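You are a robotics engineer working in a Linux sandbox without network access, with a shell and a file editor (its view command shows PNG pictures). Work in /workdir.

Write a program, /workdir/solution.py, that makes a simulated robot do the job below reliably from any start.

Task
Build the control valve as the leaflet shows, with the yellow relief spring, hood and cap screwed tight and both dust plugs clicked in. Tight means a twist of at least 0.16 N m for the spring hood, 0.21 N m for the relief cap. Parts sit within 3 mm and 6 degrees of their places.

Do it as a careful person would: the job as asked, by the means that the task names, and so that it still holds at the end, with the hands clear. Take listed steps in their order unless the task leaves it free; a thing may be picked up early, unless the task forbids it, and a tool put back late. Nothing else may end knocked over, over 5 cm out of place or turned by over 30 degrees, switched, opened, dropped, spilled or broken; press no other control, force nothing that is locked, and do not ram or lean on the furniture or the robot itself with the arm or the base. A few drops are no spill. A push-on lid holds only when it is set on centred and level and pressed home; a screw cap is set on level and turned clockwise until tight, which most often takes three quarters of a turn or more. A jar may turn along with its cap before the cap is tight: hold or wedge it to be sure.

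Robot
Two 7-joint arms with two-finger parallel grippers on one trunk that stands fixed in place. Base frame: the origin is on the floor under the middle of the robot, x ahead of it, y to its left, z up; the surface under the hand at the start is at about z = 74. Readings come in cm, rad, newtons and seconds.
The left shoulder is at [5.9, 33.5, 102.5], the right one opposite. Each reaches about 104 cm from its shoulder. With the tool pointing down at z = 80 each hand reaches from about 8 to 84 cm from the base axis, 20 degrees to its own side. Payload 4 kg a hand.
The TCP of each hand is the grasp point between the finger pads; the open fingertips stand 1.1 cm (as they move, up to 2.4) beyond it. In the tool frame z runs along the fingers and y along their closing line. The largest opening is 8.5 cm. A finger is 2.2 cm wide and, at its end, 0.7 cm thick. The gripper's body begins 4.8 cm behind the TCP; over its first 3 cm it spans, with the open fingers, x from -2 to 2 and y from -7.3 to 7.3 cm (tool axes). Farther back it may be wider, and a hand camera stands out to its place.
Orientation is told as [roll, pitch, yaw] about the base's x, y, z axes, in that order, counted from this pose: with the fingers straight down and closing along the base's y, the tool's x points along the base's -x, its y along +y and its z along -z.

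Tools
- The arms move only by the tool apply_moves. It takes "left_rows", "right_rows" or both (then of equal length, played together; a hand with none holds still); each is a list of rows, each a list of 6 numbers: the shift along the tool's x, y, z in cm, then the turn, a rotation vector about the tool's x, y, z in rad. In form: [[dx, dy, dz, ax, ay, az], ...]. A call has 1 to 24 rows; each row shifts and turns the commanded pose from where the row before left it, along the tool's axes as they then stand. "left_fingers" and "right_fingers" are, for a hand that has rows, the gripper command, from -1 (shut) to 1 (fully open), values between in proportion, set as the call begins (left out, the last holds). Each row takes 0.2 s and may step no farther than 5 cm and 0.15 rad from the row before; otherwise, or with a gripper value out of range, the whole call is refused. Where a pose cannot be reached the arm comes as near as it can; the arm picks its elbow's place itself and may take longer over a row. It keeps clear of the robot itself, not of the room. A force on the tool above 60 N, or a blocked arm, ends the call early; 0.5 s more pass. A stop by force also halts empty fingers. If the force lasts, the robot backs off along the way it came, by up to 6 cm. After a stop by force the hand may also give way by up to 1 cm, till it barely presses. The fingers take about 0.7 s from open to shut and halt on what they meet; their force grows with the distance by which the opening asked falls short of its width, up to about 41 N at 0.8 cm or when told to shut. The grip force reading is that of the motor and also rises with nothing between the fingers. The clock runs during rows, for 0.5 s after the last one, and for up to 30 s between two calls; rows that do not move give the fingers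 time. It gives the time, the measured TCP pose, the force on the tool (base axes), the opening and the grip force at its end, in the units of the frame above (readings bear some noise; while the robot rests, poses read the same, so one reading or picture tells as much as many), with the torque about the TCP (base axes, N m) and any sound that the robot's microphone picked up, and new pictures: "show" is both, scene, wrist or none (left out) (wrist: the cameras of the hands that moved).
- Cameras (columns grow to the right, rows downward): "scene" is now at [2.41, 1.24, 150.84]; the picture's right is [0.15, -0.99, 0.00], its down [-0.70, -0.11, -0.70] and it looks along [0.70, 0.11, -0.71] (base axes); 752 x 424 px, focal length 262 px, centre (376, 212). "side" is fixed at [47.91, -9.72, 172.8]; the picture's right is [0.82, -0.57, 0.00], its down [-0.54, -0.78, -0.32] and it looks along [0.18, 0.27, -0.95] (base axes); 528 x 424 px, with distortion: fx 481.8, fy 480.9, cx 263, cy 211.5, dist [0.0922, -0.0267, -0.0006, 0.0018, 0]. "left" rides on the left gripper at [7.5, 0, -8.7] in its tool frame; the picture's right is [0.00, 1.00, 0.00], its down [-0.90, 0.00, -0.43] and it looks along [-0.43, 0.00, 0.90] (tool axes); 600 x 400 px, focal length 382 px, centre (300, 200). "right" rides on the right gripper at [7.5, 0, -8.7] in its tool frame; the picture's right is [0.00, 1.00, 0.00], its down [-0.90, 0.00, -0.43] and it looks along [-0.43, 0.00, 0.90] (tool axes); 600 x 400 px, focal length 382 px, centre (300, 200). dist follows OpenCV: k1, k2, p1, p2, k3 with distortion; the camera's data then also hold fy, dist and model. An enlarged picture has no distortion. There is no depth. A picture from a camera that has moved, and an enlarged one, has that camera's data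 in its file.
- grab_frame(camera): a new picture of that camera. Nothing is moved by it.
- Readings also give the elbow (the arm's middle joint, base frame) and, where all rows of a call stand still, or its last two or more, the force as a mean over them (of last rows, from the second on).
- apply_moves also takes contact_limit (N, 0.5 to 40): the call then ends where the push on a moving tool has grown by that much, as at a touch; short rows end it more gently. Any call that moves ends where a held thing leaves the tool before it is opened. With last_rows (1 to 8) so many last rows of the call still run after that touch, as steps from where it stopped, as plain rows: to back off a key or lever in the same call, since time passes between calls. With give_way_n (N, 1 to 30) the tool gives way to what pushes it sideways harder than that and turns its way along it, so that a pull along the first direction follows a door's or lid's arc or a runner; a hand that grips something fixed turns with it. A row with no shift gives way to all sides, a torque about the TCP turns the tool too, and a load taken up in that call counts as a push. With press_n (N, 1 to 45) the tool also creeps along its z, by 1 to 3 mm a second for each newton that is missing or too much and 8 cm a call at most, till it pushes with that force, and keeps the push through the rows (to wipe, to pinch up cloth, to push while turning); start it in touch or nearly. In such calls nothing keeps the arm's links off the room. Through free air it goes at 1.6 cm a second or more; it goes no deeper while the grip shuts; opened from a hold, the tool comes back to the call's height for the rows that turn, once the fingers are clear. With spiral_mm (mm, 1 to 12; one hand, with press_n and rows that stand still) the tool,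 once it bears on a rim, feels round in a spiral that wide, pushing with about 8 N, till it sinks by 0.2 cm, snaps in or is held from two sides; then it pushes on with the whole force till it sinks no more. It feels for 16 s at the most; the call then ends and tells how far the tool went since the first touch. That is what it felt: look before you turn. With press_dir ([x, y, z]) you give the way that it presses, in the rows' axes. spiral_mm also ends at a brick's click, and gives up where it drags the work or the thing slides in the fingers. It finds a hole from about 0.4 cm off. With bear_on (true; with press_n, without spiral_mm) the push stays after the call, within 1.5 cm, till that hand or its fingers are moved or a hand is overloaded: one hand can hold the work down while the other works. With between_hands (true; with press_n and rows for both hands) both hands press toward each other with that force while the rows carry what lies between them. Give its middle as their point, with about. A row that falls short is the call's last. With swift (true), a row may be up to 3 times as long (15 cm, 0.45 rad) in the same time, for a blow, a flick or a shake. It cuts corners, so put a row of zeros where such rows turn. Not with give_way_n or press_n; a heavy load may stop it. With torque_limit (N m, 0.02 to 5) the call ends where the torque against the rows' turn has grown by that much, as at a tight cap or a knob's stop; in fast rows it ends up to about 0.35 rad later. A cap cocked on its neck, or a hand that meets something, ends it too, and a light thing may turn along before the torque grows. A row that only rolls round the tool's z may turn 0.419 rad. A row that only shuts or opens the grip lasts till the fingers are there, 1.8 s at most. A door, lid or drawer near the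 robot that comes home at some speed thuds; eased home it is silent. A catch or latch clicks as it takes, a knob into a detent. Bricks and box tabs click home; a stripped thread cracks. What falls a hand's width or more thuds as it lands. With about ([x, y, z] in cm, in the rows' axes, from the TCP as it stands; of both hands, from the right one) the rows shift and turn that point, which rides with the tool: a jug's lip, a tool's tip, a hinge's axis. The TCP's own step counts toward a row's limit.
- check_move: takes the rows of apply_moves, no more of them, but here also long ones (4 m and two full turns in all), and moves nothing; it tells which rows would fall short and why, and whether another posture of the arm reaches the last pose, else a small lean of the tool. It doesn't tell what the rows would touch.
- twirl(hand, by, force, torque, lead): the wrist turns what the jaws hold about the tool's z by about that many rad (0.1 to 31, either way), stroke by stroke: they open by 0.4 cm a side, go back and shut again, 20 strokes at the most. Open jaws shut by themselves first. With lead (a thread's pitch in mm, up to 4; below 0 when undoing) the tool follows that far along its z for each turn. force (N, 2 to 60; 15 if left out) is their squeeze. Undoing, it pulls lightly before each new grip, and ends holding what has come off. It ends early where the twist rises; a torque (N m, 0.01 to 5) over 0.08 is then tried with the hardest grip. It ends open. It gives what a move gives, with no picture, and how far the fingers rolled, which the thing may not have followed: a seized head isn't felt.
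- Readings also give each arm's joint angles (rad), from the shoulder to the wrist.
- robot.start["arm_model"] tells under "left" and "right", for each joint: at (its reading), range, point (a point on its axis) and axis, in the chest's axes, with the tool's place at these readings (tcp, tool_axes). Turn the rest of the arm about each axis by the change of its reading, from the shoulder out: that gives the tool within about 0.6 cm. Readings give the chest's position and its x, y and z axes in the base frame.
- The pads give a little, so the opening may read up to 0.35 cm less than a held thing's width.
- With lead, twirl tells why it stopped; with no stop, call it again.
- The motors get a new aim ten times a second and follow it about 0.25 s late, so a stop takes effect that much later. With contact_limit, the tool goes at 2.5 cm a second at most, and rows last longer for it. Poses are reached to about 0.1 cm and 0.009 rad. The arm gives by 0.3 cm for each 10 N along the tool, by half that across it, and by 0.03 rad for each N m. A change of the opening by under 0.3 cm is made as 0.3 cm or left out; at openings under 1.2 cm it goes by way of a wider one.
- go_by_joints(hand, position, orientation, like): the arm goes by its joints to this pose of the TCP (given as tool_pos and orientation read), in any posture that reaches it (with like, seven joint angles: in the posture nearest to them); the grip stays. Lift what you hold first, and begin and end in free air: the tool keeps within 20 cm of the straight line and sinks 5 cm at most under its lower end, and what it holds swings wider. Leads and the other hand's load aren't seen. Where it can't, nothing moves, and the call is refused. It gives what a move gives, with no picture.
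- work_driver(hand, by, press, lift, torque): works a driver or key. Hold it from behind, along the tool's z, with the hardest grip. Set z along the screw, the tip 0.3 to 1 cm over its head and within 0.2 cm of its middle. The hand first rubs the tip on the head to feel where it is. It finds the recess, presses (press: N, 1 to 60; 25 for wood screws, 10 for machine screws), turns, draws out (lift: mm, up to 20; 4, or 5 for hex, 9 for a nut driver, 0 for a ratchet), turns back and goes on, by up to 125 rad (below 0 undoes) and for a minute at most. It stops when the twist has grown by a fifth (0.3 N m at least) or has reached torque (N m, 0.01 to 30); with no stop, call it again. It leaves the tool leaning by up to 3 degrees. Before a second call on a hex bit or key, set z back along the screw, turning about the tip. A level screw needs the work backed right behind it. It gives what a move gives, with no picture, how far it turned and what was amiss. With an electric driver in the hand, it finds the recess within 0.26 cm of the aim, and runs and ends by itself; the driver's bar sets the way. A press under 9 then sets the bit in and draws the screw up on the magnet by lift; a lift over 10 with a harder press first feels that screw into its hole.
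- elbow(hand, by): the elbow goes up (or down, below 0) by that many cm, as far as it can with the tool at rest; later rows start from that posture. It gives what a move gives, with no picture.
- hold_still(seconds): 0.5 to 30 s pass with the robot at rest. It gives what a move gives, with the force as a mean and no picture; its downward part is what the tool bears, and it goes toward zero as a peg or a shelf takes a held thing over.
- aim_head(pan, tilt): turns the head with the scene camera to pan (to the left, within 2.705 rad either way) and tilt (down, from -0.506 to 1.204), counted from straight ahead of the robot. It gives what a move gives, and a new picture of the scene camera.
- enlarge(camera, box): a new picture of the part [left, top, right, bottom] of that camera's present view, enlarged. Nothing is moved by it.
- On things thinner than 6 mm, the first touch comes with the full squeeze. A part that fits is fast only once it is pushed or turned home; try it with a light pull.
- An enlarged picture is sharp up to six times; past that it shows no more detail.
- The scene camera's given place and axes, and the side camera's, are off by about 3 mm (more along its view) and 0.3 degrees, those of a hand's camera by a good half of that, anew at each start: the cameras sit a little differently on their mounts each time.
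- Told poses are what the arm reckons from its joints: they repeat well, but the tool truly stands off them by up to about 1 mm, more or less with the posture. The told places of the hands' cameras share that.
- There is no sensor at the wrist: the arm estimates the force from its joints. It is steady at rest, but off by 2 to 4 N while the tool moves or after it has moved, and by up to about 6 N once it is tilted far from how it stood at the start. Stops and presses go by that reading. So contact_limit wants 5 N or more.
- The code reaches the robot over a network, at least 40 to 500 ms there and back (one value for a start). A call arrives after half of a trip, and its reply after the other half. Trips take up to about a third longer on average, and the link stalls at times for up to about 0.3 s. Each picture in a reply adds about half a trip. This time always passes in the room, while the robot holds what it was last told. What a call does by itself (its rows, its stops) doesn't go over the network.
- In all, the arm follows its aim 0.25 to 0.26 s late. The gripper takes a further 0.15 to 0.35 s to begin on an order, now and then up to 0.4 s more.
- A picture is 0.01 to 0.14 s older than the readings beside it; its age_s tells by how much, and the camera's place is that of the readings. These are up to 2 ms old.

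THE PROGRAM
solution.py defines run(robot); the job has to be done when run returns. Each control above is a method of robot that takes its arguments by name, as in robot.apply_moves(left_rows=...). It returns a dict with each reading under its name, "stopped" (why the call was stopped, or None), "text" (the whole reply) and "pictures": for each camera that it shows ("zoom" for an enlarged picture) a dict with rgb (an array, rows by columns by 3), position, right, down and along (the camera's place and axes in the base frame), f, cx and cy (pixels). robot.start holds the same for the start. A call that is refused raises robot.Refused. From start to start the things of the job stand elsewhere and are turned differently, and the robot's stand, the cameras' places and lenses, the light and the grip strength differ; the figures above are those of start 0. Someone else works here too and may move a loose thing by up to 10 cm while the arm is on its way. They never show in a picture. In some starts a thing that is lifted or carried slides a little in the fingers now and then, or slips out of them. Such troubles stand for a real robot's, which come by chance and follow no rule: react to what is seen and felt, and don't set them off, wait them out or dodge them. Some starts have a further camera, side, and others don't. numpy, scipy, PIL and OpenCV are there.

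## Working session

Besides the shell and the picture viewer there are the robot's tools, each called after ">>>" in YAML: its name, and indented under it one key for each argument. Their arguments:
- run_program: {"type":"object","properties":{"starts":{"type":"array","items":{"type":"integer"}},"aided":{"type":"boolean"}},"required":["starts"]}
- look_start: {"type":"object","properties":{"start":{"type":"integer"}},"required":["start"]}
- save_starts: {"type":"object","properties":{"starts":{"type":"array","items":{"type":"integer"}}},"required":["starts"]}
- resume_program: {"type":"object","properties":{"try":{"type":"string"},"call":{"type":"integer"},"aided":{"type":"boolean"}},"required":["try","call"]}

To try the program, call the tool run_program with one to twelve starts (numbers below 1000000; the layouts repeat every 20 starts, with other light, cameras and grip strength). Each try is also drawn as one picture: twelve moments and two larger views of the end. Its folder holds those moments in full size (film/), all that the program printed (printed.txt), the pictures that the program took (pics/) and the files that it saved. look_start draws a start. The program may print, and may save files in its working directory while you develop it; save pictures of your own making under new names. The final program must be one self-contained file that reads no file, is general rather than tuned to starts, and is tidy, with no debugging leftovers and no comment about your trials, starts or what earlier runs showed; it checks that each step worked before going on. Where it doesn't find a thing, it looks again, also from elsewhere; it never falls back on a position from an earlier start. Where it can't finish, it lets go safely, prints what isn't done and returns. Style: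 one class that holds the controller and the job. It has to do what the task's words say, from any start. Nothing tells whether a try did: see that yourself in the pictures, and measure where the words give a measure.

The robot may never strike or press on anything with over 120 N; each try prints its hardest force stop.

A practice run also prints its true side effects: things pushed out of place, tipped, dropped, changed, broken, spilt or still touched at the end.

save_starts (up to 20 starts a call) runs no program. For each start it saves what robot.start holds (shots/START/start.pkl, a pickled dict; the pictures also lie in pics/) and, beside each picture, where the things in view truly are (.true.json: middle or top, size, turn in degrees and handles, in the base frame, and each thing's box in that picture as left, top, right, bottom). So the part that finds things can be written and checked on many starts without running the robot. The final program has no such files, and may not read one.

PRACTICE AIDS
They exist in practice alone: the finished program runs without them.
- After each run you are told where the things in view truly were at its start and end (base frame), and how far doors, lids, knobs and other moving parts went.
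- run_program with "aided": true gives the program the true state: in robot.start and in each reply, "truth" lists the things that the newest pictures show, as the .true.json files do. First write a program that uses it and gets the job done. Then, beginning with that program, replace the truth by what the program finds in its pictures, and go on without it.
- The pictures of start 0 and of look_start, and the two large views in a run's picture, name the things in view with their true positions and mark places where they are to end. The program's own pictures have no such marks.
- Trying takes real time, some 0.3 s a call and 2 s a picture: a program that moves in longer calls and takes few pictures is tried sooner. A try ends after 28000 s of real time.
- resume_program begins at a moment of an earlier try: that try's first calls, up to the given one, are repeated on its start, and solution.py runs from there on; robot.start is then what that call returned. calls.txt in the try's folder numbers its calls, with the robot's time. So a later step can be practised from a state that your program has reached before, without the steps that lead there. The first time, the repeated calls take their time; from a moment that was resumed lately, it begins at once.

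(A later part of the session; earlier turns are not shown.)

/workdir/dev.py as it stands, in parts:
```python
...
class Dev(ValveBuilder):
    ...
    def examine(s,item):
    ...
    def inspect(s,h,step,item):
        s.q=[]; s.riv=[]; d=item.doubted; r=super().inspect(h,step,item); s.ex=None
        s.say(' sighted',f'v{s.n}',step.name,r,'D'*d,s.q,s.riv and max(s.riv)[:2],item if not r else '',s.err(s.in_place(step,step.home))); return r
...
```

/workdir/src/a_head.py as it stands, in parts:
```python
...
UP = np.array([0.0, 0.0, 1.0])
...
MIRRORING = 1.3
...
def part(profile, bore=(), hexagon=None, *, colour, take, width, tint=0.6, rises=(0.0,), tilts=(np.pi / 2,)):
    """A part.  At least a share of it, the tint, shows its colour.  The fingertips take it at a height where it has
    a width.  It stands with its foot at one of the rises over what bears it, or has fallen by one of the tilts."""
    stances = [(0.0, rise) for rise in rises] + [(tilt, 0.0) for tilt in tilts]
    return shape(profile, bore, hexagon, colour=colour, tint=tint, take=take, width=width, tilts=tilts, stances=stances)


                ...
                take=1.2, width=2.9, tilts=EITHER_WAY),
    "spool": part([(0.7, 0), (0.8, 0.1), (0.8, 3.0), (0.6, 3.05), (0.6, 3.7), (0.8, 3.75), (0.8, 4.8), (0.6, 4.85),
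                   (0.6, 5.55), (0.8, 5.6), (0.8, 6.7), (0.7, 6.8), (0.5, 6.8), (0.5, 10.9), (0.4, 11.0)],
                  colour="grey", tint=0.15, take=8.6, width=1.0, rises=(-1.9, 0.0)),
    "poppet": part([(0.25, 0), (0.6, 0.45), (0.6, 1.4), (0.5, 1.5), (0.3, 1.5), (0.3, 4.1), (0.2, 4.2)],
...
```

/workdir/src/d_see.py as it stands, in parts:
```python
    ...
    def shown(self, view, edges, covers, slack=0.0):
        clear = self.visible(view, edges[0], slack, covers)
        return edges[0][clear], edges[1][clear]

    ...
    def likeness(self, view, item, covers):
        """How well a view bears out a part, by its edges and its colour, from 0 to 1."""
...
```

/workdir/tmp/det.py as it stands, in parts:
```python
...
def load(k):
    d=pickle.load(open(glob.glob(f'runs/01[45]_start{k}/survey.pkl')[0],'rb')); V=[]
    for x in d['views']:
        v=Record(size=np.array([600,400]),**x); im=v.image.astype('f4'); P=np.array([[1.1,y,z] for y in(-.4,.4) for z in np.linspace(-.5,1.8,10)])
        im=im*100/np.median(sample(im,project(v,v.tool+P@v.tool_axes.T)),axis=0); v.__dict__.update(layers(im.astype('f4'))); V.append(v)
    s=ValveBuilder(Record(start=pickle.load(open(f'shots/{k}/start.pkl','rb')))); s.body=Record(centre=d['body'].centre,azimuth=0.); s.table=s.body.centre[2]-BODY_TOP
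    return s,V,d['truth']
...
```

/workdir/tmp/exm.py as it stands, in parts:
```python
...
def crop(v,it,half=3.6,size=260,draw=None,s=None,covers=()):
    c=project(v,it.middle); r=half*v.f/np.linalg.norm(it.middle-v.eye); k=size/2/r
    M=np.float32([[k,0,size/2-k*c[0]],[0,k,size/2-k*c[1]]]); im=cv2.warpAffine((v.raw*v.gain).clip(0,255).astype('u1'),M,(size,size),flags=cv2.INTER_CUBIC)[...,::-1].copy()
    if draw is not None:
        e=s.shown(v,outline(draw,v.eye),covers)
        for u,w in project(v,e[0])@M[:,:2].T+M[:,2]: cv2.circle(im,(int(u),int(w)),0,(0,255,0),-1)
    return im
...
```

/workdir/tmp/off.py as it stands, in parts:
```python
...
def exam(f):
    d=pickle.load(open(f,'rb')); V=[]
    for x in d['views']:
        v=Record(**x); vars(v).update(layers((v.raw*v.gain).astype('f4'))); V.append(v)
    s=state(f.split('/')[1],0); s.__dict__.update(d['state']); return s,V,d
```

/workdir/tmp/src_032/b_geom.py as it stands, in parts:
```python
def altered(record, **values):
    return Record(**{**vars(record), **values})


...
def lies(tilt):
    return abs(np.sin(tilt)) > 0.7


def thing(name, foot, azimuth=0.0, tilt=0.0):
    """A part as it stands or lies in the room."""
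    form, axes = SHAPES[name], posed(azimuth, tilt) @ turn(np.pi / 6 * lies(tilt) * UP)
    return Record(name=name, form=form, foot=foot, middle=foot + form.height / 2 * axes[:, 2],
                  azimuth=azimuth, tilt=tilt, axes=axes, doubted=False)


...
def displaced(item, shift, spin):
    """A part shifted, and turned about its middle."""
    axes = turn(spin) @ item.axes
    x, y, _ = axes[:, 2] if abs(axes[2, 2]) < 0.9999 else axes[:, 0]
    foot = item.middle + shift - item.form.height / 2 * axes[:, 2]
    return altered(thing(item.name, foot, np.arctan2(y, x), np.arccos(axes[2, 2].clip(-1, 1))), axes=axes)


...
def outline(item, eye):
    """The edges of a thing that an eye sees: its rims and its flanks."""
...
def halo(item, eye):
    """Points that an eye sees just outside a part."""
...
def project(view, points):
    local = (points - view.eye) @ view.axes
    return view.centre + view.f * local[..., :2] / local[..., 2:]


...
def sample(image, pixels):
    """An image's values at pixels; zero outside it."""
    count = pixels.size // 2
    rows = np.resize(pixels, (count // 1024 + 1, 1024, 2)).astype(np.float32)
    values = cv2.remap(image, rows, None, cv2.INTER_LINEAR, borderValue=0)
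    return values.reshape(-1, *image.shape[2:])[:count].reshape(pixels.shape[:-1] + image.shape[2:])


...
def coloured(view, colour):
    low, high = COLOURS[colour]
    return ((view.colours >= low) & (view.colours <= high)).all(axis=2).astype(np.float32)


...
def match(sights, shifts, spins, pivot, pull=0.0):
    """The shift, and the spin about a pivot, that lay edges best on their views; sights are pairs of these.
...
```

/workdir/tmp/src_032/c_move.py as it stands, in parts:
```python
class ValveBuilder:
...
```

```bash
cd /workdir && cat dev.py tmp/off.py tmp/exl.py tmp/exm.py exp/drop.py mk.sh; ls runs | tail -15
```

```text
import pickle,time,traceback,resource
TRUE={'spool':'valve spool','collar':'spring collar','centring spring':'centring spring','hood':'spring hood','poppet':'relief poppet','yellow spring':'yellow relief spring','green spring':'green relief spring','washer':'copper washer','cap':'relief cap','red plug':'red dust plug','blue plug':'blue dust plug'}
def fmt(x):
    if isinstance(x,np.ndarray): return str(np.round(x,2).tolist()).replace(' ','')
    if isinstance(x,(float,np.floating)): return f'{x:.2f}'
    if isinstance(x,Record) and hasattr(x,'middle'): return f'<{x.name} {fmt(x.foot)} a{np.degrees(x.azimuth):.0f} t{np.degrees(x.tilt):.0f}>'
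    if isinstance(x,(tuple,list)): return '('+' '.join(map(fmt,x))+')'
    return str(x)
class Tap:
    def __init__(t,robot,dev): t.r=robot; t.d=dev; t.start=robot.start; t.Refused=robot.Refused; t.n=0
    def __getattr__(t,name):
        def f(**k):
            r=getattr(t.r,name)(**k); t.n+=1; t.d.take(r)
            if r.get('pictures'): t.pic=next(iter(r['pictures'].values()))['rgb']
            extra=[l for l in r['text'].split('\n') if l.startswith(('heard','tool went')) or 'out of reach' in l]
            st=r.get('stopped') or ''
            if st or extra: t.d.say('    !',st.replace('; the commanded pose is now the measured one','')[:90],*extra,t=r.get('t'))
            return r
        return f
class Dev(ValveBuilder):
    def __init__(s,robot,path=None):
        s.n=0; s.truth={}; s.logf=open('log.txt','w'); s.t0=time.process_time(); s.lastv=None; s.step=None
        if path: s.first_views={}; s.robot=Tap(robot,s); s.readings=pickle.load(open(path,'rb')).pop('rd',{}); s.readings.update(robot.start); s.__dict__.update(pickle.load(open(path,'rb')))
        else: super().__init__(Tap(robot,s)); s.take(robot.start)
    def checkpoint(s,tag):
        pickle.dump({'rd':{k:v for k,v in s.readings.items() if k not in('pictures','truth')}}|{k:v for k,v in s.__dict__.items() if k not in('robot','logf','readings','n','t0','lastv','ex','first_views')},open(f'cp_{tag}.pkl','wb'))
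    def say(s,*a,t=None):
        s.logf.write(f"[{t or s.readings['t']:.0f}] "+' '.join(map(fmt,a))+'\n'); s.logf.flush()
    def take(s,r):
        T=r.get('truth') or []
        if isinstance(T,dict): T=T.get('things',[])
        for t in T:
            old=s.truth.setdefault(t['name'],[]); c=np.array(t['centre'])
            if t['name']=='spring collar':
                near=sorted(old,key=lambda o:np.linalg.norm(o['centre']-c))
                if len(old)<2 and (not near or np.linalg.norm(near[0]['centre']-c)>1): old.append(t); continue
                if np.linalg.norm(near[0]['centre']-c)>1: old.append(t); del old[:-6]
                else: near[0].update(t)
                continue
            if old and np.linalg.norm(old[0]['centre']-c)>.45 and not(s.step and TRUE[s.step.name]==t['name'] and (s.hold or np.hypot(*(c-s.seat(s.step.seat))[:2])<.4)):
                s.hold and TRUE[s.hold.name]==t['name'] or s.say('  TRUTH MOVED',t['name'],np.array(old[0]['centre']),'->',c,'tilt',t['tilt'])
            old[:]=[t]
    def err(s,item):
        ts=s.truth.get(TRUE[item.name])
        if not ts: return ''
        t=min(ts,key=lambda t:np.linalg.norm(t['centre']-item.middle))
        return f"E{fmt(turn(-attitude(s.aim[s.working or 'left'][1])[0]*UP)@(t['centre']-item.middle))} t{t['tilt']:.0f}"
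    def look(s,*a,**k):
        v=super().look(*a,**k); v.raw=s.robot.pic; v.gain=s.lens[a[0]].gain; s.n+=1; v.n=s.n; s.lastv=v; return v
    def draw(s,v,item=None,edges=None):
        if not hasattr(v,'im'): v.im=np.ascontiguousarray(v.image.clip(0,255).astype('u1')[...,::-1])
        if item is not None: edges=s.shown(v,outline(item,v.eye),s.others(item) if item.name!=getattr(s.hold,'name','') and any(i is item for i in s.loose) else s.necks())
        if len(edges[0]):
            for u,w in project(v,edges[0]): cv2.circle(v.im,(int(round(u)),int(round(w))),0,(0,255,0) if item else (255,0,255),-1)
        cv2.imwrite(f'v{v.n:03d}.jpg',v.im,[cv2.IMWRITE_JPEG_QUALITY,93])
    def take_posture(s,h):
        s.say('POSTURE',h,np.array(s.readings[h+'_joint angles'])); super().take_posture(h)
    def calibrate(s,h):
        r=super().calibrate(h); s.say('calib',h,r,s.lens[h].shift,s.lens[h].gain); return r
    def fit_body(s,v,*a,**k):
        b=s.body.centre; r=super().fit_body(v,*a,**k); s.say('   body',f'v{v.n}',r,s.body.centre-b,s.body.centre); s.draw(v,edges=s.body_edges(v,[])); return r
    def refit(s,v,item,reach):
        f=item.foot; r=super().refit(v,item,reach); s.draw(v,item)
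        if reach>.3 or r<.45: s.say('   rest' if reach>.3 else '   neigh',f'v{v.n}',item,r,item.foot-f,s.err(item))
        return r
    def fit_resting(s,views,*a,**k):
        r=super().fit_resting(views,*a,**k)
        if len(views)>1: s.ex=views; s.riv.append((r[0],r[1].tilt,bool(k)))
        return r
    def examine(s,item):
        t=time.process_time(); s.riv=[]; q,f=super().examine(item); V=s.ex
        for v in V: s.draw(v,f)
        ts=s.truth.get(TRUE[item.name]) or []
        pickle.dump(dict(item=item,truth=[dict(x) for x in ts],found=f,q=q,covers=s.others(item),state={k:getattr(s,k) for k in('body','table','boards','leaflet','loose','fitted')},
            views=[{k:x for k,x in vars(v).items() if k not in('image','colours','edges','sure','im')} for v in V]),open(f'ex{V[0].n:03d}.pkl','wb'))
        R={}
        for x,tl,fr in s.riv: k='F' if fr else f'{np.degrees(tl):.0f}'; R[k]=max(R.get(k,0),x)
        s.say('   exam',f'v{V[0].n}',f,q,s.err(f),' '.join(f'{k}:{x:.2f}' for k,x in R.items()),f'{time.process_time()-t:.0f}s'); s.ex=None; return q,f
    def overview(s,*a):
        v=super().overview(*a); v.raw=None; s.lastv=None; return v
    def fit_held(s,v,hold,reach):
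        q,h=super().fit_held(v,hold,reach); a,b=carried(hold,v.tool,v.tool_axes),carried(h,v.tool,v.tool_axes); s.draw(v,b)
        s.say('   held',f'v{v.n}',hold.name,q,turn(-a.azimuth*UP)@(b.foot-a.foot),np.degrees(b.tilt-a.tilt),'model',s.err(a),'fit',s.err(b)); return q,h
    def find(s,views,name,known,fallen=False):
        t=time.process_time(); s.best=[]; r=super().find(views,name,known,fallen)
        s.say('  find',name,r and s.loose[-1],r and s.err(s.loose[-1]),s.best,f'{time.process_time()-t:.0f}s'); return r
    def scan(s,*a):
        r=super().scan(*a); s.best.append(sorted([x[0] for x in r])[::-1][:2]); return r
    def survey(s,fallen=None):
        s.say('SURVEY',fallen); super().survey(fallen); s.say('  boards',[np.array(b[:3]) for b in s.boards],'leaflet',s.leaflet and np.array(s.leaflet[0][:5]))
    def pick(s,p):
        s.say(' pick',p.item,p.hand,'cost',p.cost,'pitch',p.hold.pitch,'w',p.hold.width,f'ROUGH{np.degrees(p.hold.skew):.0f}'*(p.hold.tilt is not None),'from',p.aspect,'to',p.goal); r=super().pick(p); s.say(' picked',r,s.opening(p.hand),np.array(s.readings[p.hand+'_joint angles'])); return r
    def lower(s,h,step,goal):
        r=super().lower(h,step,goal); s.say(' lowered',step.name,r,s.hold and carried(s.hold,*s.pose(h)).foot-s.seat(step.seat),s.force(h)); return r
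    def press(s,h,force,**k):
        a=s.pose(h)[0]; super().press(h,force,**k); s.say('   press',force,s.pose(h)[0]-a,'tip',lowest_corner(*s.pose(h),s.opening(h))-s.body.centre[2])
    def wind(s,h,step,middle,by,**k):
        r=super().wind(h,step,middle,by,**k); s.say(' wind',step.name,by,np.degrees(r[0]),r[1],s.force(h)); return r
    def set_down(s,h):
        s.say(' SET DOWN',s.hold.name); return super().set_down(h)
    def fit_seated(s,views,step,item):
        q,f=super().fit_seated(views,step,item); s.draw(views[-1],f); s.q.append((q,(f.foot-s.in_place(step,step.home).foot)[2])); return q,f
    def inspect(s,h,step,item):
        s.q=[]; s.riv=[]; d=item.doubted; r=super().inspect(h,step,item); s.ex=None
        s.say(' sighted',f'v{s.n}',step.name,r,'D'*d,s.q,s.riv and max(s.riv)[:2],item if not r else '',s.err(s.in_place(step,step.home))); return r
    def build(s,step):
        s.step=step; s.checkpoint(len(s.fitted)); s.say('== STEP',len(s.fitted),step.name,'call',s.robot.n,f'cpu {time.process_time()-s.t0:.0f}'); r=super().build(step)
        if not r: s.say('FAILED',step.name)
        return r
    def run(s):
        try: super().run()
        except Exception: s.say('CRASH',traceback.format_exc()); raise
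        s.say('END',len(s.fitted),'MB',resource.getrusage(0).ru_maxrss//1024,'cpu',time.process_time())
def run(robot): Dev(robot).run()
import sys,glob,pickle,time,json,re; sys.path.insert(0,'.')
from PIL import Image
exec(''.join(open(f).read() for f in sorted(glob.glob('src/[a-f]_*.py'))))
def state(run,k):
    d=pickle.load(open(f'runs/{run}/cp_{k}.pkl','rb')); s=ValveBuilder.__new__(ValveBuilder); s.readings=d.pop('rd'); s.__dict__.update(d); return s
def pics(run):
    out=[]
    for f in sorted(glob.glob(f'runs/{run}/pics/*.json'),key=lambda f:int(f.split('/')[-1].split('_')[0])):
        n,c=f.split('/')[-1][:-5].split('_')[:2]
        if int(n) and c in HANDS: out.append((f,c,json.load(open(f))))
    return out
def view(s,f,hand,p):
    lens=s.lens[hand]; rgb=np.array(Image.open(f[:-4]+'png').convert('RGB')); told=np.column_stack([p[k] for k in('right','down','along')]); ta=told@lens.axes.T
    v=s.vantage(hand,np.array(p['position'])-ta@lens.place,ta); v.opening=0.
    vars(v).update(layers((rgb*lens.gain).astype('f4')),f=p['f'],centre=np.array([p['cx'],p['cy']])-.5,axes=told@turn(lens.roll*UP),size=np.array(rgb.shape[1::-1]),hand=hand); return v
def surveys(s,run):
    P=[x for x in pics(run) if abs(x[2]['position'][2]-s.table-32)<.7 and x[2]['along'][2]<-.999 and x[2]['f']<500]
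    return [P[i:i+18] for i in range(0,len(P)-17,18)]
def exam(f):
    d=pickle.load(open(f,'rb')); V=[]
    for x in d['views']:
        v=Record(**x); vars(v).update(layers((v.raw*v.gain).astype('f4'))); V.append(v)
    s=state(f.split('/')[1],0); s.__dict__.update(d['state']); return s,V,d
exec(open('tmp/off.py').read())
import collections
L=[]
for f in sorted(glob.glob('runs/0*/ex*.pkl')):
    d=pickle.load(open(f,'rb')); it=d['item']
    if not d['truth']: continue
    t=min(d['truth'],key=lambda t:np.linalg.norm(t['centre']-it.middle)); dist=np.linalg.norm((t['centre']-it.middle)[:2])
    L.append((f,it.name,round(dist,1),round(t['tilt']),round(d['q'],2),round(np.linalg.norm(t['centre']-d['found'].middle),2)))
pickle.dump(L,open('tmp/exl.pkl','wb'))
C=collections.Counter((n,dist<2.5,tl>45) for f,n,dist,tl,q,e in L); print(sorted(C.items()))
for x in L:
    if x[1]=='poppet' and (x[2]<2.5 and x[3]>45 or x[2]>4 and x[4]>.4): print(x[0][5:-4],*x[2:],end=' | ')
print(t.keys())
exec(open('tmp/off.py').read())
def crop(v,it,half=3.6,size=260,draw=None,s=None,covers=()):
    c=project(v,it.middle); r=half*v.f/np.linalg.norm(it.middle-v.eye); k=size/2/r
    M=np.float32([[k,0,size/2-k*c[0]],[0,k,size/2-k*c[1]]]); im=cv2.warpAffine((v.raw*v.gain).clip(0,255).astype('u1'),M,(size,size),flags=cv2.INTER_CUBIC)[...,::-1].copy()
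    if draw is not None:
        e=s.shown(v,outline(draw,v.eye),covers)
        for u,w in project(v,e[0])@M[:,:2].T+M[:,2]: cv2.circle(im,(int(u),int(w)),0,(0,255,0),-1)
    return im
if __name__=='__main__':
  ims=[]
  for f in sys.argv[1:]:
    s,V,d=exam(f'runs/{f}.pkl'); it=d['found']
    ims.append(np.hstack([crop(v,it,draw=it if i==2 else None,s=s,covers=d['covers']) for i,v in enumerate(V)])); cv2.putText(ims[-1],f+f" {d['q']:.2f}",(2,12),0,.45,(0,255,255))
  cv2.imwrite('tmp/m.png',np.vstack([np.hstack(ims[i:i+2]) for i in range(0,len(ims),2)]))
class X(Dev):
    """Each part is let fall once on its way; threads are skipped."""
    def insert(s,h,step,az):
        if step in s.todo:
            s.todo=[x for x in s.todo if x is not step]
            here,now=s.aim[h]; level=s.travel_height(s.hold)
            place,axes=carrying(s.hold,s.in_place(step,0.,az)); u=s.rng.uniform(*SPAN) if step.name!="spool" else s.rng.uniform(-.3,.9)
            if u<0: a=(here+(level-here[2])*(1+2*u)*UP,now); way=3*UP
            else:
                w=min(u,1); a=(np.r_[(here+w*(place-here))[:2],level],leaning(*(np.array(attitude(now))*(1-w)+w*np.array(attitude(axes))))); way=unit((place-here)*[1,1,0])*5
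                s.follow(h,[(np.r_[here[:2],level],now)])
            if u>1:
                s.follow(h,[a]); off=np.r_[s.rng.normal(size=2)*.12,0]; a=(a[0]+(place+(step.entry+1.2)*UP-a[0])*min((u-1)*3,1)+off,axes); way=-.4*UP
            s.follow(h,[a]); name=s.hold.name
            s.shift(h,way,step=np.linalg.norm(way)/s.rng.integers(2,6),**{h+'_fingers':float(2*(PARTS[name].width+1.2)/8.5-1)}); s.hold=None
            s.call('hold_still',seconds=3); s.robot.grab_frame(camera='scene')
            s.say('DROP',name,u,[(t['centre'],t['tilt']) for t in s.truth[TRUE[name]][-1:]]); s.dropped=True
            return False
        return super().insert(h,step,az)
    def screw(s,h,step): return True
    def inspect(s,h,step,item):
        return step.kind=='screw' and s.lastlow or super().inspect(h,step,item)
    def lower(s,*a): s.lastlow=super().lower(*a); return s.lastlow
    def pick(s,*a): s.lastlow=False; return super().pick(*a)
    def survey(s,fallen=None):
        s.surveys+=1
        if s.surveys>4: raise TimeoutError
        super().survey(fallen)
    def run(s):
        s.rng=np.random.default_rng(int(1e3*abs(s.readings['left_tool_pos'][0]))+SEED); s.todo=[x for x in STEPS if x.name in WHICH]; s.surveys=0
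        s.prepare(); s.make_way(); bad=0
        for k,step in enumerate(STEPS):
            ok=False; s.surveys=0; t=s.readings['t']
            try: ok=s.build(step)
            except TimeoutError: pass
            except Exception: s.say('CRASH',traceback.format_exc()); s.hold and s.let_go(s.working)
            s.say('RESULT',step.name,ok,s.readings['t']-t)
            if not ok: break
        s.park(); s.say('END MB',resource.getrusage(0).ru_maxrss//1024,'cpu',time.process_time())
SEED=3; WHICH=list(PARTS); SPAN=(1.0,1.5)
def run(robot): X(robot).run()
#!/bin/bash
# mk.sh            -> final;   mk.sh dev [exp/x.py] -> with logging
cd /workdir; cat src/[a-g]_*.py > solution.py
if [ "$1" = dev ]; then cat dev.py $2 >> solution.py; fi
python3 -m py_compile solution.py && awk 'length>120{print FILENAME": "FNR}' src/*.py; wc -l solution.py
031_start23
031_start24
031_start25
031_start26
031_start27
032_start40
032_start41
032_start42
032_start44
032_start45
032_start46
032_start47
032_start49
032_start50
032_start51
```

```bash
cd /workdir && cat > tmp/sat.py <<'E'
exec(open('tmp/exm.py').read().split("if __name__")[0])
L=pickle.load(open('tmp/exl.pkl','rb'))
T=[x for x in L if x[1]=='poppet' and x[2]<2.5 and x[3]>45]
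for x in T: print(x)
ims=[]
for f in ['027_start16/ex202','027_start19/ex227','031_start26/ex243','032_start42/ex101']:
    s,V,d=exam(f'runs/{f}.pkl'); it=d['found']; row=[]
    for v in V:
        row.append(crop(v,it,size=220))
        soft=cv2.GaussianBlur((v.raw*v.gain).astype('f4'),(0,0),1.)
        ch=(soft[...,0]-soft[...,2])/(soft.mean(axis=2)+10)
        w=altered(v,raw=np.dstack([80+ch*400]*3),gain=1); row.append(crop(w,it,size=220))
    ims.append(np.hstack(row))
cv2.imwrite('tmp/m.png',np.vstack(ims))
E
python3 tmp/sat.py
```

```text
('runs/027_start15/ex249.pkl', 'poppet', np.float64(0.3), 96, np.float64(0.68), np.float64(0.13))
('runs/027_start15/ex261.pkl', 'poppet', np.float64(2.1), 96, np.float64(0.63), np.float64(0.42))
('runs/027_start15/ex267.pkl', 'poppet', np.float64(0.1), 96, np.float64(0.68), np.float64(0.11))
('runs/027_start16/ex202.pkl', 'poppet', np.float64(0.3), 96, np.float64(0.52), np.float64(0.33))
('runs/027_start19/ex227.pkl', 'poppet', np.float64(0.3), 96, np.float64(0.66), np.float64(0.42))
('runs/027_start19/ex230.pkl', 'poppet', np.float64(1.7), 96, np.float64(0.59), np.float64(0.6))
('runs/027_start19/ex243.pkl', 'poppet', np.float64(0.4), 96, np.float64(0.66), np.float64(0.42))
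('runs/031_start26/ex193.pkl', 'poppet', np.float64(0.1), 96, np.float64(0.8), np.float64(0.05))
('runs/031_start26/ex198.pkl', 'poppet', np.float64(0.0), 96, np.float64(0.76), np.float64(0.12))
('runs/031_start26/ex203.pkl', 'poppet', np.float64(0.7), 96, np.float64(0.54), np.float64(0.19))
('runs/031_start26/ex243.pkl', 'poppet', np.float64(0.3), 96, np.float64(0.52), np.float64(0.43))
('runs/031_start26/ex246.pkl', 'poppet', np.float64(1.7), 96, np.float64(0.4), np.float64(0.41))
('runs/031_start26/ex249.pkl', 'poppet', np.float64(1.3), 96, np.float64(0.53), np.float64(0.39))
('runs/031_start26/ex262.pkl', 'poppet', np.float64(0.3), 96, np.float64(0.57), np.float64(0.41))
('runs/032_start42/ex098.pkl', 'poppet', np.float64(0.0), 96, np.float64(0.5), np.float64(0.56))
('runs/032_start42/ex101.pkl', 'poppet', np.float64(1.3), 96, np.float64(0.57), np.float64(0.44))
('runs/032_start42/ex107.pkl', 'poppet', np.float64(1.1), 96, np.float64(0.49), np.float64(0.31))
('runs/032_start42/ex110.pkl', 'poppet', np.float64(2.0), 96, np.float64(0.32), np.float64(2.09))
('runs/032_start42/ex116.pkl', 'poppet', np.float64(0.4), 96, np.float64(0.48), np.float64(0.17))
('runs/032_start42/ex143.pkl', 'poppet', np.float64(1.3), 96, np.float64(0.56), np.float64(0.48))
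('runs/032_start42/ex146.pkl', 'poppet', np.float64(1.1), 96, np.float64(0.58), np.float64(0.41))
('runs/032_start42/ex162.pkl', 'poppet', np.float64(0.4), 96, np.float64(0.46), np.float64(0.26))
```

View /workdir/tmp/m.png

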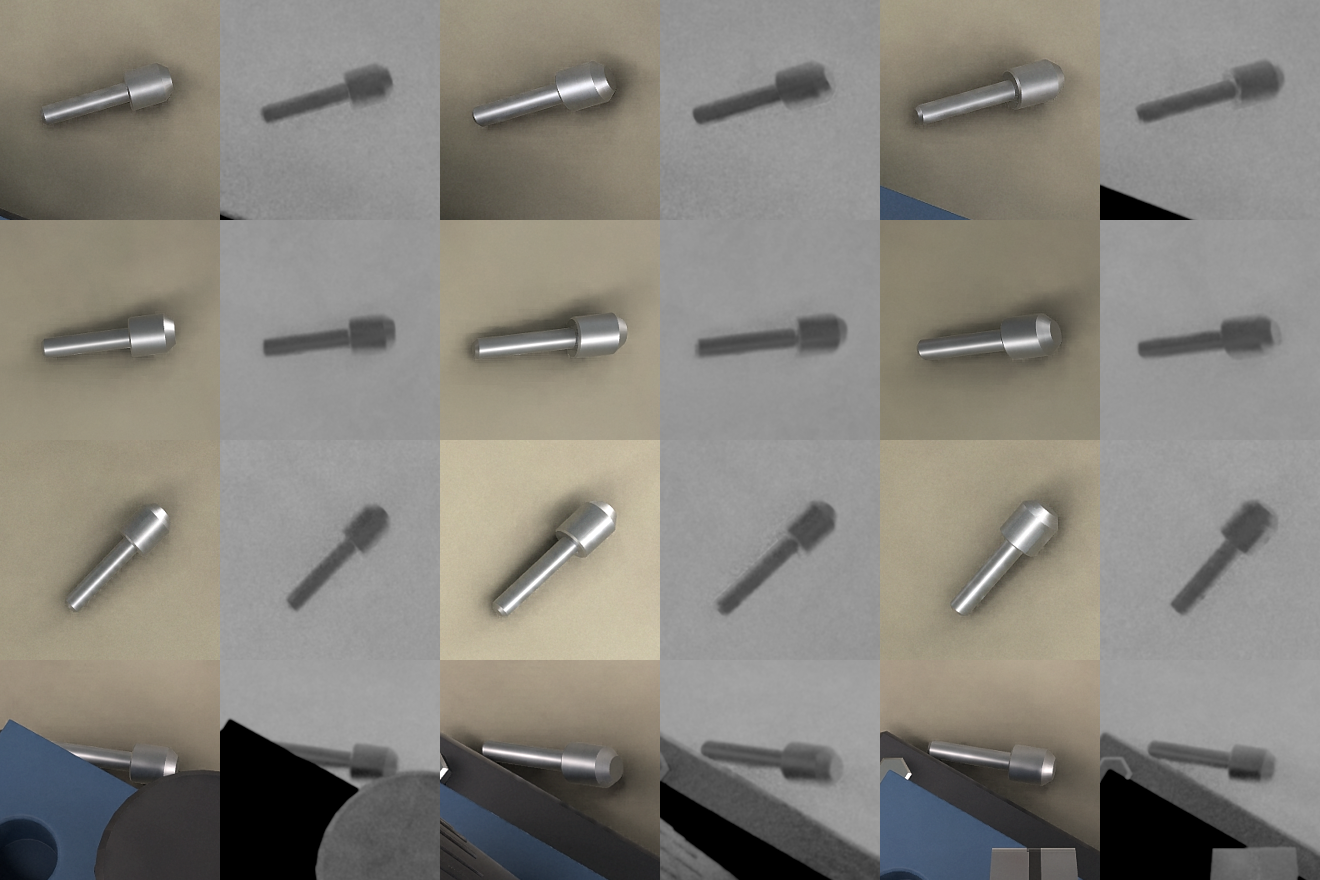

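```bash
cd /workdir && nproc && cat > tmp/bench.py <<'E'
import os; os.environ['OMP_NUM_THREADS']=os.environ['OPENBLAS_NUM_THREADS']='1'
exec(open('tmp/off.py').read()); cv2.setNumThreads(1)
from multiprocessing import Pool
if len(sys.argv)>2: exec(open(sys.argv[2]).read())
L=pickle.load(open('tmp/exl.pkl','rb'))
name=sys.argv[1]
T=[x for x in L if x[1]==name and x[2]<2.5 and x[3]>45]
F=sorted([x for x in L if x[1]==name and x[2]>4],key=lambda x:-x[4])[:22]
def one(x):
    s,V,d=exam(x[0]); it=iter(V); s.face=lambda *a:None; s.look=lambda *a,**k:next(it); s.others=lambda *a:d['covers']; s.working='left'
    q,f=s.examine(d['item']); t=min(d['truth'],key=lambda t:np.linalg.norm(t['centre']-f.middle))
    return q,np.linalg.norm(t['centre']-f.middle),np.degrees(f.tilt)
if __name__=='__main__':
    t=time.time()
    with Pool(int(os.environ.get('J',4))) as p: R=p.map(one,T+F,1)
    print('true ',' '.join(f'{q:.2f}/{e:.2f}' for q,e,tl in R[:len(T)]))
    print('  mean q %.2f, err>0.25: %d of %d'%(np.mean([r[0] for r in R[:len(T)]]),sum(r[1]>.25 for r in R[:len(T)]),len(T)))
    print('false',' '.join(f'{q:.2f}' for q,e,tl in R[len(T):]),f'{time.time()-t:.0f}s')
E
python3 tmp/bench.py poppet
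```

```text
2
true  0.68/0.13 0.63/0.42 0.68/0.11 0.52/0.33 0.66/0.42 0.59/0.60 0.66/0.42 0.80/0.05 0.76/0.12 0.54/0.19 0.52/0.43 0.40/0.41 0.53/0.39 0.57/0.41 0.50/0.56 0.57/0.44 0.49/0.31 0.32/2.09 0.48/0.17 0.56/0.48 0.58/0.41 0.46/0.26
  mean q 0.57, err>0.25: 16 of 22
false 0.59 0.59 0.58 0.57 0.57 0.57 0.57 0.57 0.56 0.56 0.56 0.55 0.55 0.49 0.48 0.48 0.48 0.48 0.48 0.45 0.44 0.44 79s
```

```bash
cd /workdir && cat > tmp/v1.py <<'E'
def edge_fields(soft):
    dx, dy = (np.atleast_3d(cv2.Sobel(soft, cv2.CV_32F, *order)) / 3.2 for order in ((1, 0), (0, 1)))
    energy = (dx * dx + dy * dy).sum(axis=2, keepdims=True)
    energy += max(4 * np.median(energy), 16)
    direction = np.dstack([(dx * dx - dy * dy).sum(axis=2), 2 * (dx * dy).sum(axis=2)])
    return dict(edges=direction / energy ** 0.7, sure=direction / energy)
BL=float(os.environ.get('BL',1.5)); GN=float(os.environ.get('GN',600)); MODE=os.environ.get('MODE','a')
def dulled(view):
    if not hasattr(view,'dull'):
        image = cv2.GaussianBlur(view.image + np.float32(10),(0,0),BL)
        view.dull=altered(view, **edge_fields(GN * (image[..., 0] - image[..., 2]) / image.mean(axis=2)))
    return view.dull
def fit_resting(self, views, item, covers, reach, free=False):
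    spins = np.eye(3) if free else np.outer(lies(item.tilt) or bool(item.form.hexagon), UP)
    steel = item.form.colour=='grey' and lies(item.tilt)
    for far, swing in [(reach, 0.3)] * (1 + free) + [(0.15, 0.06)]:
        sights = [(view, self.shown(view, outline(item, view.eye), covers)) for view in views]
        if steel:
            d=[(dulled(v),e) for v,e in sights]
            sights = d if MODE[0]=='a' or far>.15 else d+sights
        shifts = np.diag([far, far, far if free else 0.15 * (len(views) > 1)])
        item = displaced(item, *match(sights, shifts, swing * spins, item.middle))
    on_paper = np.mean([sample(coloured(view, "paper"), project(view, halo(item, view.eye))).mean()
                        for view in views])
    weight = min(1.7 * (1 - on_paper), 1) * (MIRRORING if item.name == "spool" and lies(item.tilt) else 1)
    if steel and MODE[1:]=='d': views=[dulled(v) for v in views]
    if steel and MODE[1:]=='m': views=views+[dulled(v) for v in views]
    return weight * np.mean([self.likeness(view, item, covers) for view in views]), item
ValveBuilder.fit_resting=fit_resting
E
for m in a bd; do echo $m; J=2 MODE=$m python3 tmp/bench.py poppet tmp/v1.py; done
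```

```text
a
true  0.73/0.05 0.67/0.05 0.72/0.03 0.60/0.11 0.74/0.10 0.62/0.10 0.73/0.10 0.80/0.03 0.78/0.11 0.64/0.17 0.61/0.12 0.31/1.33 0.65/0.10 0.66/0.11 0.67/0.14 0.64/0.13 0.51/0.13 0.34/2.64 0.58/0.13 0.65/0.17 0.74/0.14 0.47/0.17
  mean q 0.63, err>0.25: 2 of 22
false 0.47 0.46 0.48 0.45 0.46 0.45 0.45 0.46 0.47 0.45 0.47 0.45 0.46 0.42 0.44 0.44 0.32 0.47 0.41 0.45 0.28 0.42 79s
bd
true  0.79/0.06 0.71/0.08 0.74/0.07 0.74/0.17 0.75/0.12 0.65/0.13 0.80/0.14 0.85/0.04 0.83/0.11 0.78/0.15 0.69/0.12 0.32/1.32 0.68/0.15 0.71/0.13 0.77/0.13 0.78/0.11 0.75/0.12 0.40/2.01 0.68/0.13 0.79/0.19 0.80/0.14 0.73/0.15
  mean q 0.71, err>0.25: 2 of 22
false 0.43 0.43 0.42 0.38 0.41 0.37 0.41 0.37 0.42 0.39 0.33 0.39 0.38 0.33 0.36 0.35 0.39 0.39 0.37 0.45 0.35 0.27 81s
```

```bash
cd /workdir && for m in ad; do echo $m; J=2 MODE=$m python3 tmp/bench.py poppet tmp/v1.py; done; echo spool; J=2 python3 tmp/bench.py spool;  J=2 MODE=ad python3 tmp/bench.py spool tmp/v1.py
```

```text
ad
true  0.79/0.05 0.73/0.05 0.76/0.03 0.77/0.11 0.77/0.10 0.67/0.10 0.80/0.10 0.84/0.03 0.84/0.11 0.78/0.17 0.70/0.12 0.32/1.34 0.71/0.10 0.69/0.11 0.77/0.14 0.79/0.13 0.74/0.13 0.44/1.99 0.67/0.15 0.78/0.17 0.80/0.14 0.74/0.17
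  mean q 0.72, err>0.25: 2 of 22
false 0.43 0.44 0.43 0.40 0.43 0.39 0.39 0.40 0.44 0.41 0.36 0.40 0.40 0.33 0.38 0.38 0.39 0.40 0.39 0.45 0.37 0.28 71s
spool
true  1.01/0.15 0.75/0.35 0.97/0.12 1.03/0.17 0.83/0.10 0.80/0.47 0.84/0.34 0.83/0.36 1.03/0.16 0.83/0.43 0.44/3.08 0.59/0.46 0.57/0.53 0.62/0.20 0.63/0.21 0.57/0.21 0.69/0.62 0.65/0.64 0.72/0.58 0.68/0.62
  mean q 0.75, err>0.25: 12 of 20
false 0.66 0.67 0.62 0.60 0.58 0.58 0.60 0.56 0.55 0.55 0.34 0.52 0.50 0.52 0.48 0.47 0.47 0.47 0.47 0.47 0.35 0.35 146s
true  0.64/0.15 0.52/0.41 0.52/0.38 0.71/0.16 0.53/0.06 0.55/0.19 0.47/0.40 0.48/0.39 0.49/0.39 0.53/0.15 0.34/2.52 0.48/4.76 0.32/0.80 0.62/0.09 0.62/0.13 0.57/0.09 0.60/0.12 0.59/0.13 0.60/0.16 0.61/0.15
  mean q 0.54, err>0.25: 8 of 20
false 0.31 0.39 0.29 0.38 0.34 0.33 0.20 0.35 0.49 0.50 0.34 0.33 0.23 0.41 0.32 0.29 0.29 0.31 0.26 0.21 0.35 0.35 152s
```

```bash
cd /workdir && cat > tmp/sat.py <<'E'
exec(open('tmp/exm.py').read().split("if __name__")[0])
L=pickle.load(open('tmp/exl.pkl','rb'))
T=[x for x in L if x[1]=='spool' and x[2]<2.5 and x[3]>45]
print([x[0][5:-4] for x in T])
ims=[]
for k in (1,6,11,12,16):
    s,V,d=exam(T[k][0]); it=d['found']; row=[]
    for v in V:
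        row.append(crop(v,it,half=6.5,size=230))
        soft=cv2.GaussianBlur((v.raw*v.gain).astype('f4'),(0,0),1.)
        ch=(soft[...,0]-soft[...,2])/(soft.mean(axis=2)+10)
        w=altered(v,raw=np.dstack([80+ch*400]*3),gain=1); row.append(crop(w,it,half=6.5,size=230))
    ims.append(np.hstack(row))
cv2.imwrite('tmp/m.png',np.vstack(ims))
E
python3 tmp/sat.py
```

```text
['027_start12/ex107', '027_start15/ex053', '027_start15/ex069', '027_start17/ex059', '027_start17/ex066', '027_start18/ex101', '027_start19/ex059', '027_start19/ex075', '031_start20/ex071', '031_start20/ex077', '031_start21/ex083', '031_start21/ex170', '031_start21/ex174', '031_start27/ex110', '031_start27/ex197', '031_start27/ex203', '032_start49/ex104', '032_start49/ex110', '032_start49/ex113', '032_start49/ex116']
```

View /workdir/tmp/m.png

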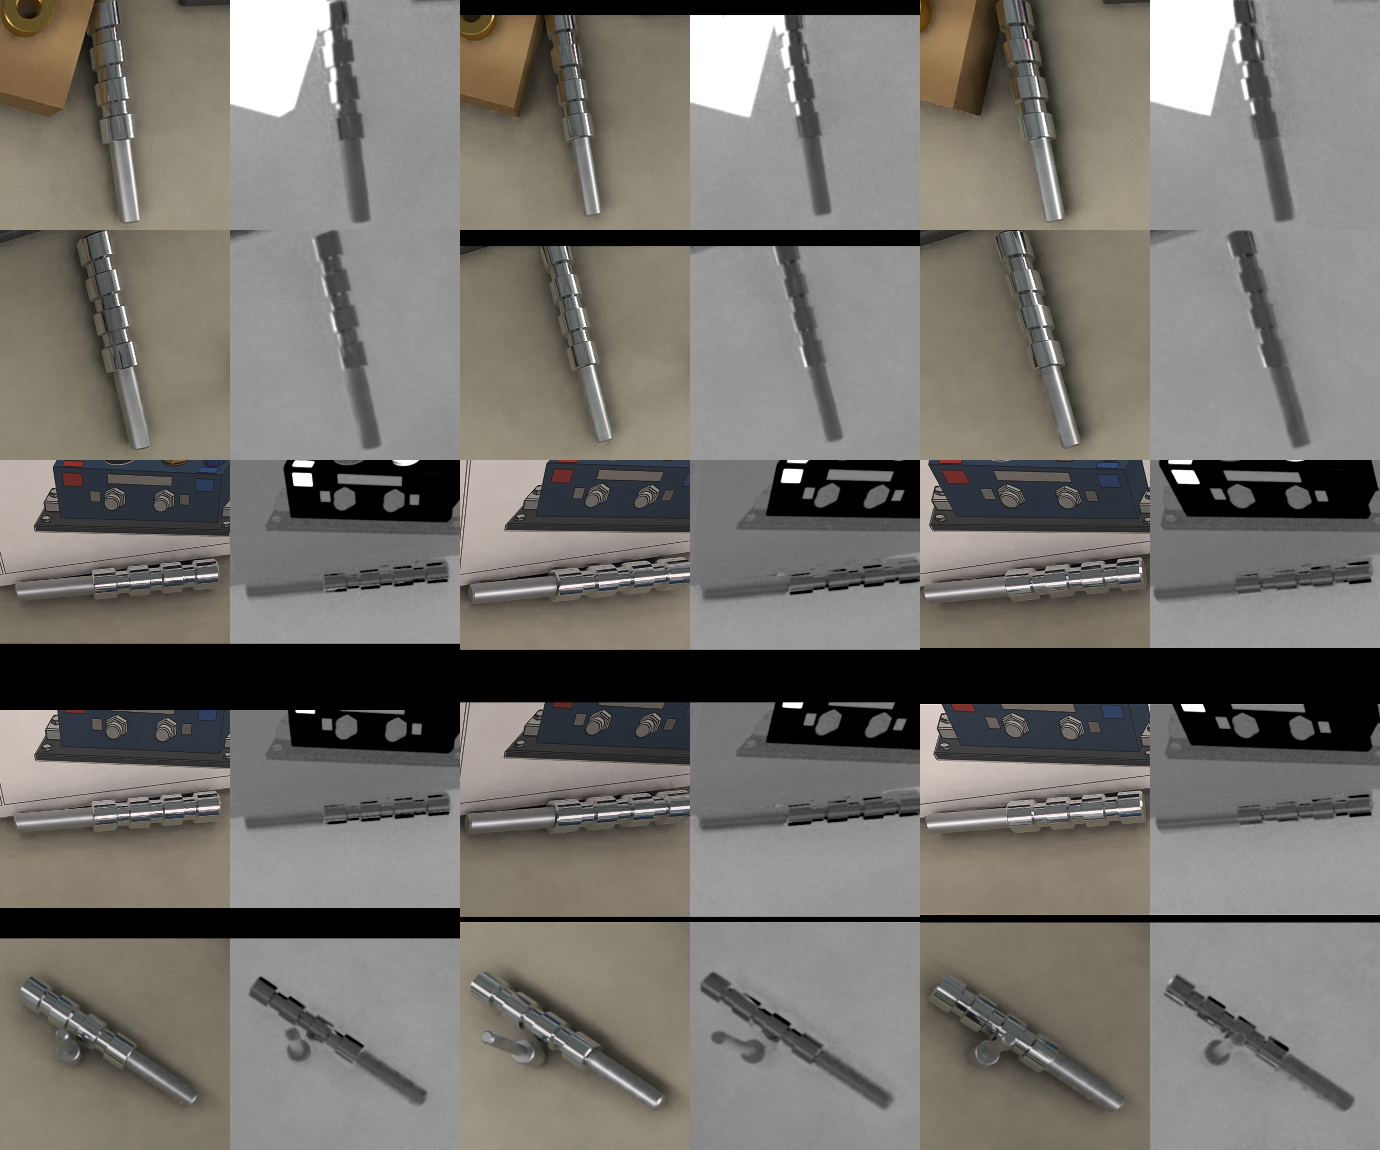

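```bash
cd /workdir && PYTHONPATH=. python3 - <<'E'
from ed import sub
import inspect; print(inspect.getsource(sub))
E
python3 - <<'E'
p='/workdir/src/a_head.py'; s=open(p).read()
old='''    "spool": part([(0.7, 0), (0.8, 0.1), (0.8, 3.0), (0.6, 3.05), (0.6, 3.7), (0.8, 3.75), (0.8, 4.8), (0.6, 4.85),
                   (0.6, 5.55), (0.8, 5.6), (0.8, 6.7), (0.7, 6.8), (0.5, 6.8), (0.5, 10.9), (0.4, 11.0)],
'''
new='''    "spool": part([(0.7, 0), (0.8, 0.1), (0.8, 1.2), (0.6, 1.25), (0.6, 1.9), (0.8, 1.95), (0.8, 3.0), (0.6, 3.05),
                   (0.6, 3.7), (0.8, 3.75), (0.8, 4.8), (0.6, 4.85), (0.6, 5.55), (0.8, 5.6), (0.8, 6.7), (0.7, 6.8),
                   (0.5, 6.8), (0.5, 10.9), (0.4, 11.0)],
'''
assert old in s; open(p,'w').write(s.replace(old,new))
E
cat > tmp/ov.py <<'E'
exec(open('tmp/exm.py').read().split("if __name__")[0])
ims=[]
for f in ['027_start12/ex107','031_start20/ex071']:
    s,V,d=exam(f'runs/{f}.pkl'); it=d['found']; it=thing(it.name,it.foot,it.azimuth,it.tilt)
    q,it=s.fit_resting(V,it,d['covers'],.4); print(q); c=altered(it,middle=it.foot+3.5*it.axes[:,2])
    ims.append(np.hstack([crop(v,c,half=4.2,size=440,draw=it if i else None,s=s) for i,v in enumerate([V[0],V[0],V[2]])]))
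cv2.imwrite('tmp/m.png',np.vstack(ims))
E
python3 tmp/ov.py
```

```text
def sub(f,a,b):
    t=open(f).read(); assert t.count(a)==1,(f,a[:60],t.count(a)); open(f,'w').write(t.replace(a,b))

1.00079527729671
1.0011635410949413
```

View /workdir/tmp/m.png

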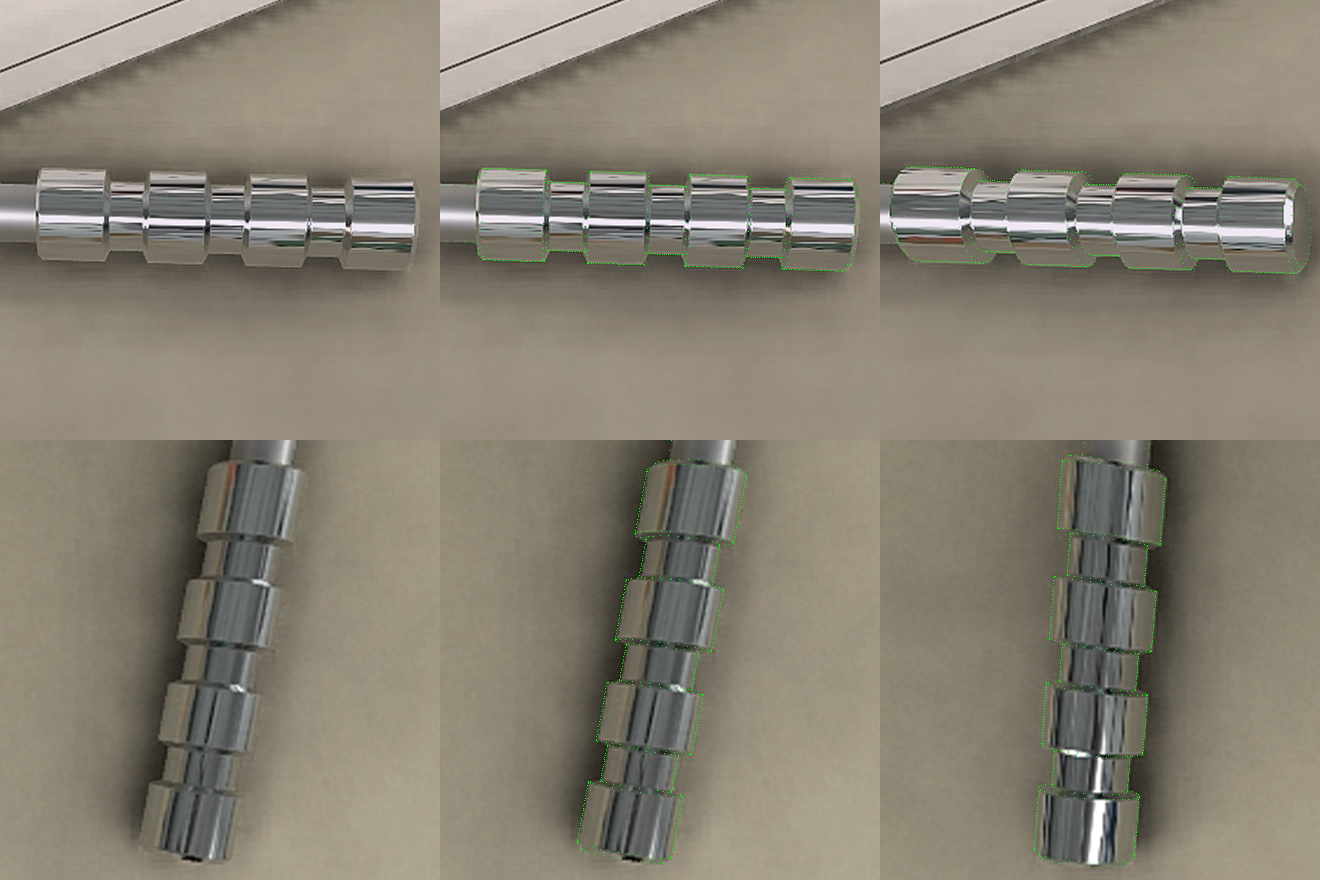

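```bash
cd /workdir && sed -i "s/sights = d if MODE\[0\]=='a' or far>.15 else d+sights/sights = d+sights if MODE[0]=='c' else d if MODE[0]=='a' or far>.15 else d+sights/" tmp/v1.py && echo spool; J=2 python3 tmp/bench.py spool;  J=2 MODE=c python3 tmp/bench.py spool tmp/v1.py; echo poppet;  J=2 MODE=cm python3 tmp/bench.py poppet tmp/v1.py
```

```text
spool
true  1.00/0.15 0.99/0.11 1.00/0.12 1.04/0.16 0.82/0.10 0.80/0.48 0.83/0.34 0.82/0.36 1.00/0.15 0.81/0.43 0.48/0.52 0.63/2.49 0.55/3.42 0.61/0.20 0.62/0.21 0.56/0.20 0.68/0.62 0.64/0.64 0.61/0.65 0.69/0.63
  mean q 0.76, err>0.25: 11 of 20
false 0.51 0.47 0.49 0.62 0.53 0.52 0.45 0.52 0.55 0.48 0.37 0.49 0.49 0.35 0.52 0.48 0.48 0.48 0.45 0.51 0.38 0.36 166s
true  1.00/0.15 0.99/0.12 1.00/0.13 1.04/0.17 0.84/0.09 0.78/0.48 0.84/0.34 0.85/0.25 1.00/0.17 0.85/0.29 0.60/2.45 0.61/2.51 0.60/0.50 0.74/0.13 0.67/0.11 0.85/0.18 0.71/0.13 0.69/0.10 0.92/0.14 0.76/0.10
  mean q 0.82, err>0.25: 7 of 20
false 0.61 0.48 0.59 0.64 0.61 0.55 0.54 0.58 0.53 0.60 0.37 0.57 0.62 0.34 0.57 0.48 0.48 0.48 0.65 0.53 0.38 0.36 271s
poppet
true  0.77/0.06 0.68/0.08 0.71/0.06 0.67/0.17 0.74/0.12 0.65/0.12 0.77/0.14 0.83/0.04 0.80/0.11 0.70/0.15 0.65/0.13 0.33/0.40 0.67/0.16 0.69/0.13 0.71/0.14 0.71/0.10 0.63/0.13 0.38/0.60 0.63/0.13 0.71/0.17 0.76/0.13 0.62/0.15
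  mean q 0.67, err>0.25: 2 of 22
false 0.44 0.42 0.44 0.46 0.46 0.44 0.44 0.45 0.45 0.46 0.43 0.46 0.46 0.37 0.40 0.41 0.30 0.43 0.40 0.45 0.47 0.33 113s
```

```bash
cd /workdir && J=2 MODE=cm python3 tmp/bench.py spool tmp/v1.py; diff -r src tmp/src_032 | head -20
```

```text
true  0.81/0.15 0.86/0.12 0.86/0.13 0.86/0.17 0.67/0.09 0.63/0.48 0.65/0.34 0.68/0.25 0.79/0.17 0.69/0.29 0.47/2.45 0.47/2.51 0.46/0.50 0.71/0.13 0.63/0.11 0.77/0.18 0.64/0.13 0.64/0.10 0.74/0.12 0.68/0.10
  mean q 0.69, err>0.25: 7 of 20
false 0.46 0.44 0.45 0.52 0.47 0.44 0.45 0.43 0.48 0.50 0.37 0.43 0.46 0.36 0.50 0.44 0.44 0.44 0.45 0.41 0.38 0.36 407s
diff -r src/a_head.py tmp/src_032/a_head.py
99,101c99,100
<     "spool": part([(0.7, 0), (0.8, 0.1), (0.8, 1.2), (0.6, 1.25), (0.6, 1.9), (0.8, 1.95), (0.8, 3.0), (0.6, 3.05),
<                    (0.6, 3.7), (0.8, 3.75), (0.8, 4.8), (0.6, 4.85), (0.6, 5.55), (0.8, 5.6), (0.8, 6.7), (0.7, 6.8),
<                    (0.5, 6.8), (0.5, 10.9), (0.4, 11.0)],
---
>     "spool": part([(0.7, 0), (0.8, 0.1), (0.8, 3.0), (0.6, 3.05), (0.6, 3.7), (0.8, 3.75), (0.8, 4.8), (0.6, 4.85),
>                    (0.6, 5.55), (0.8, 5.6), (0.8, 6.7), (0.7, 6.8), (0.5, 6.8), (0.5, 10.9), (0.4, 11.0)],
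```

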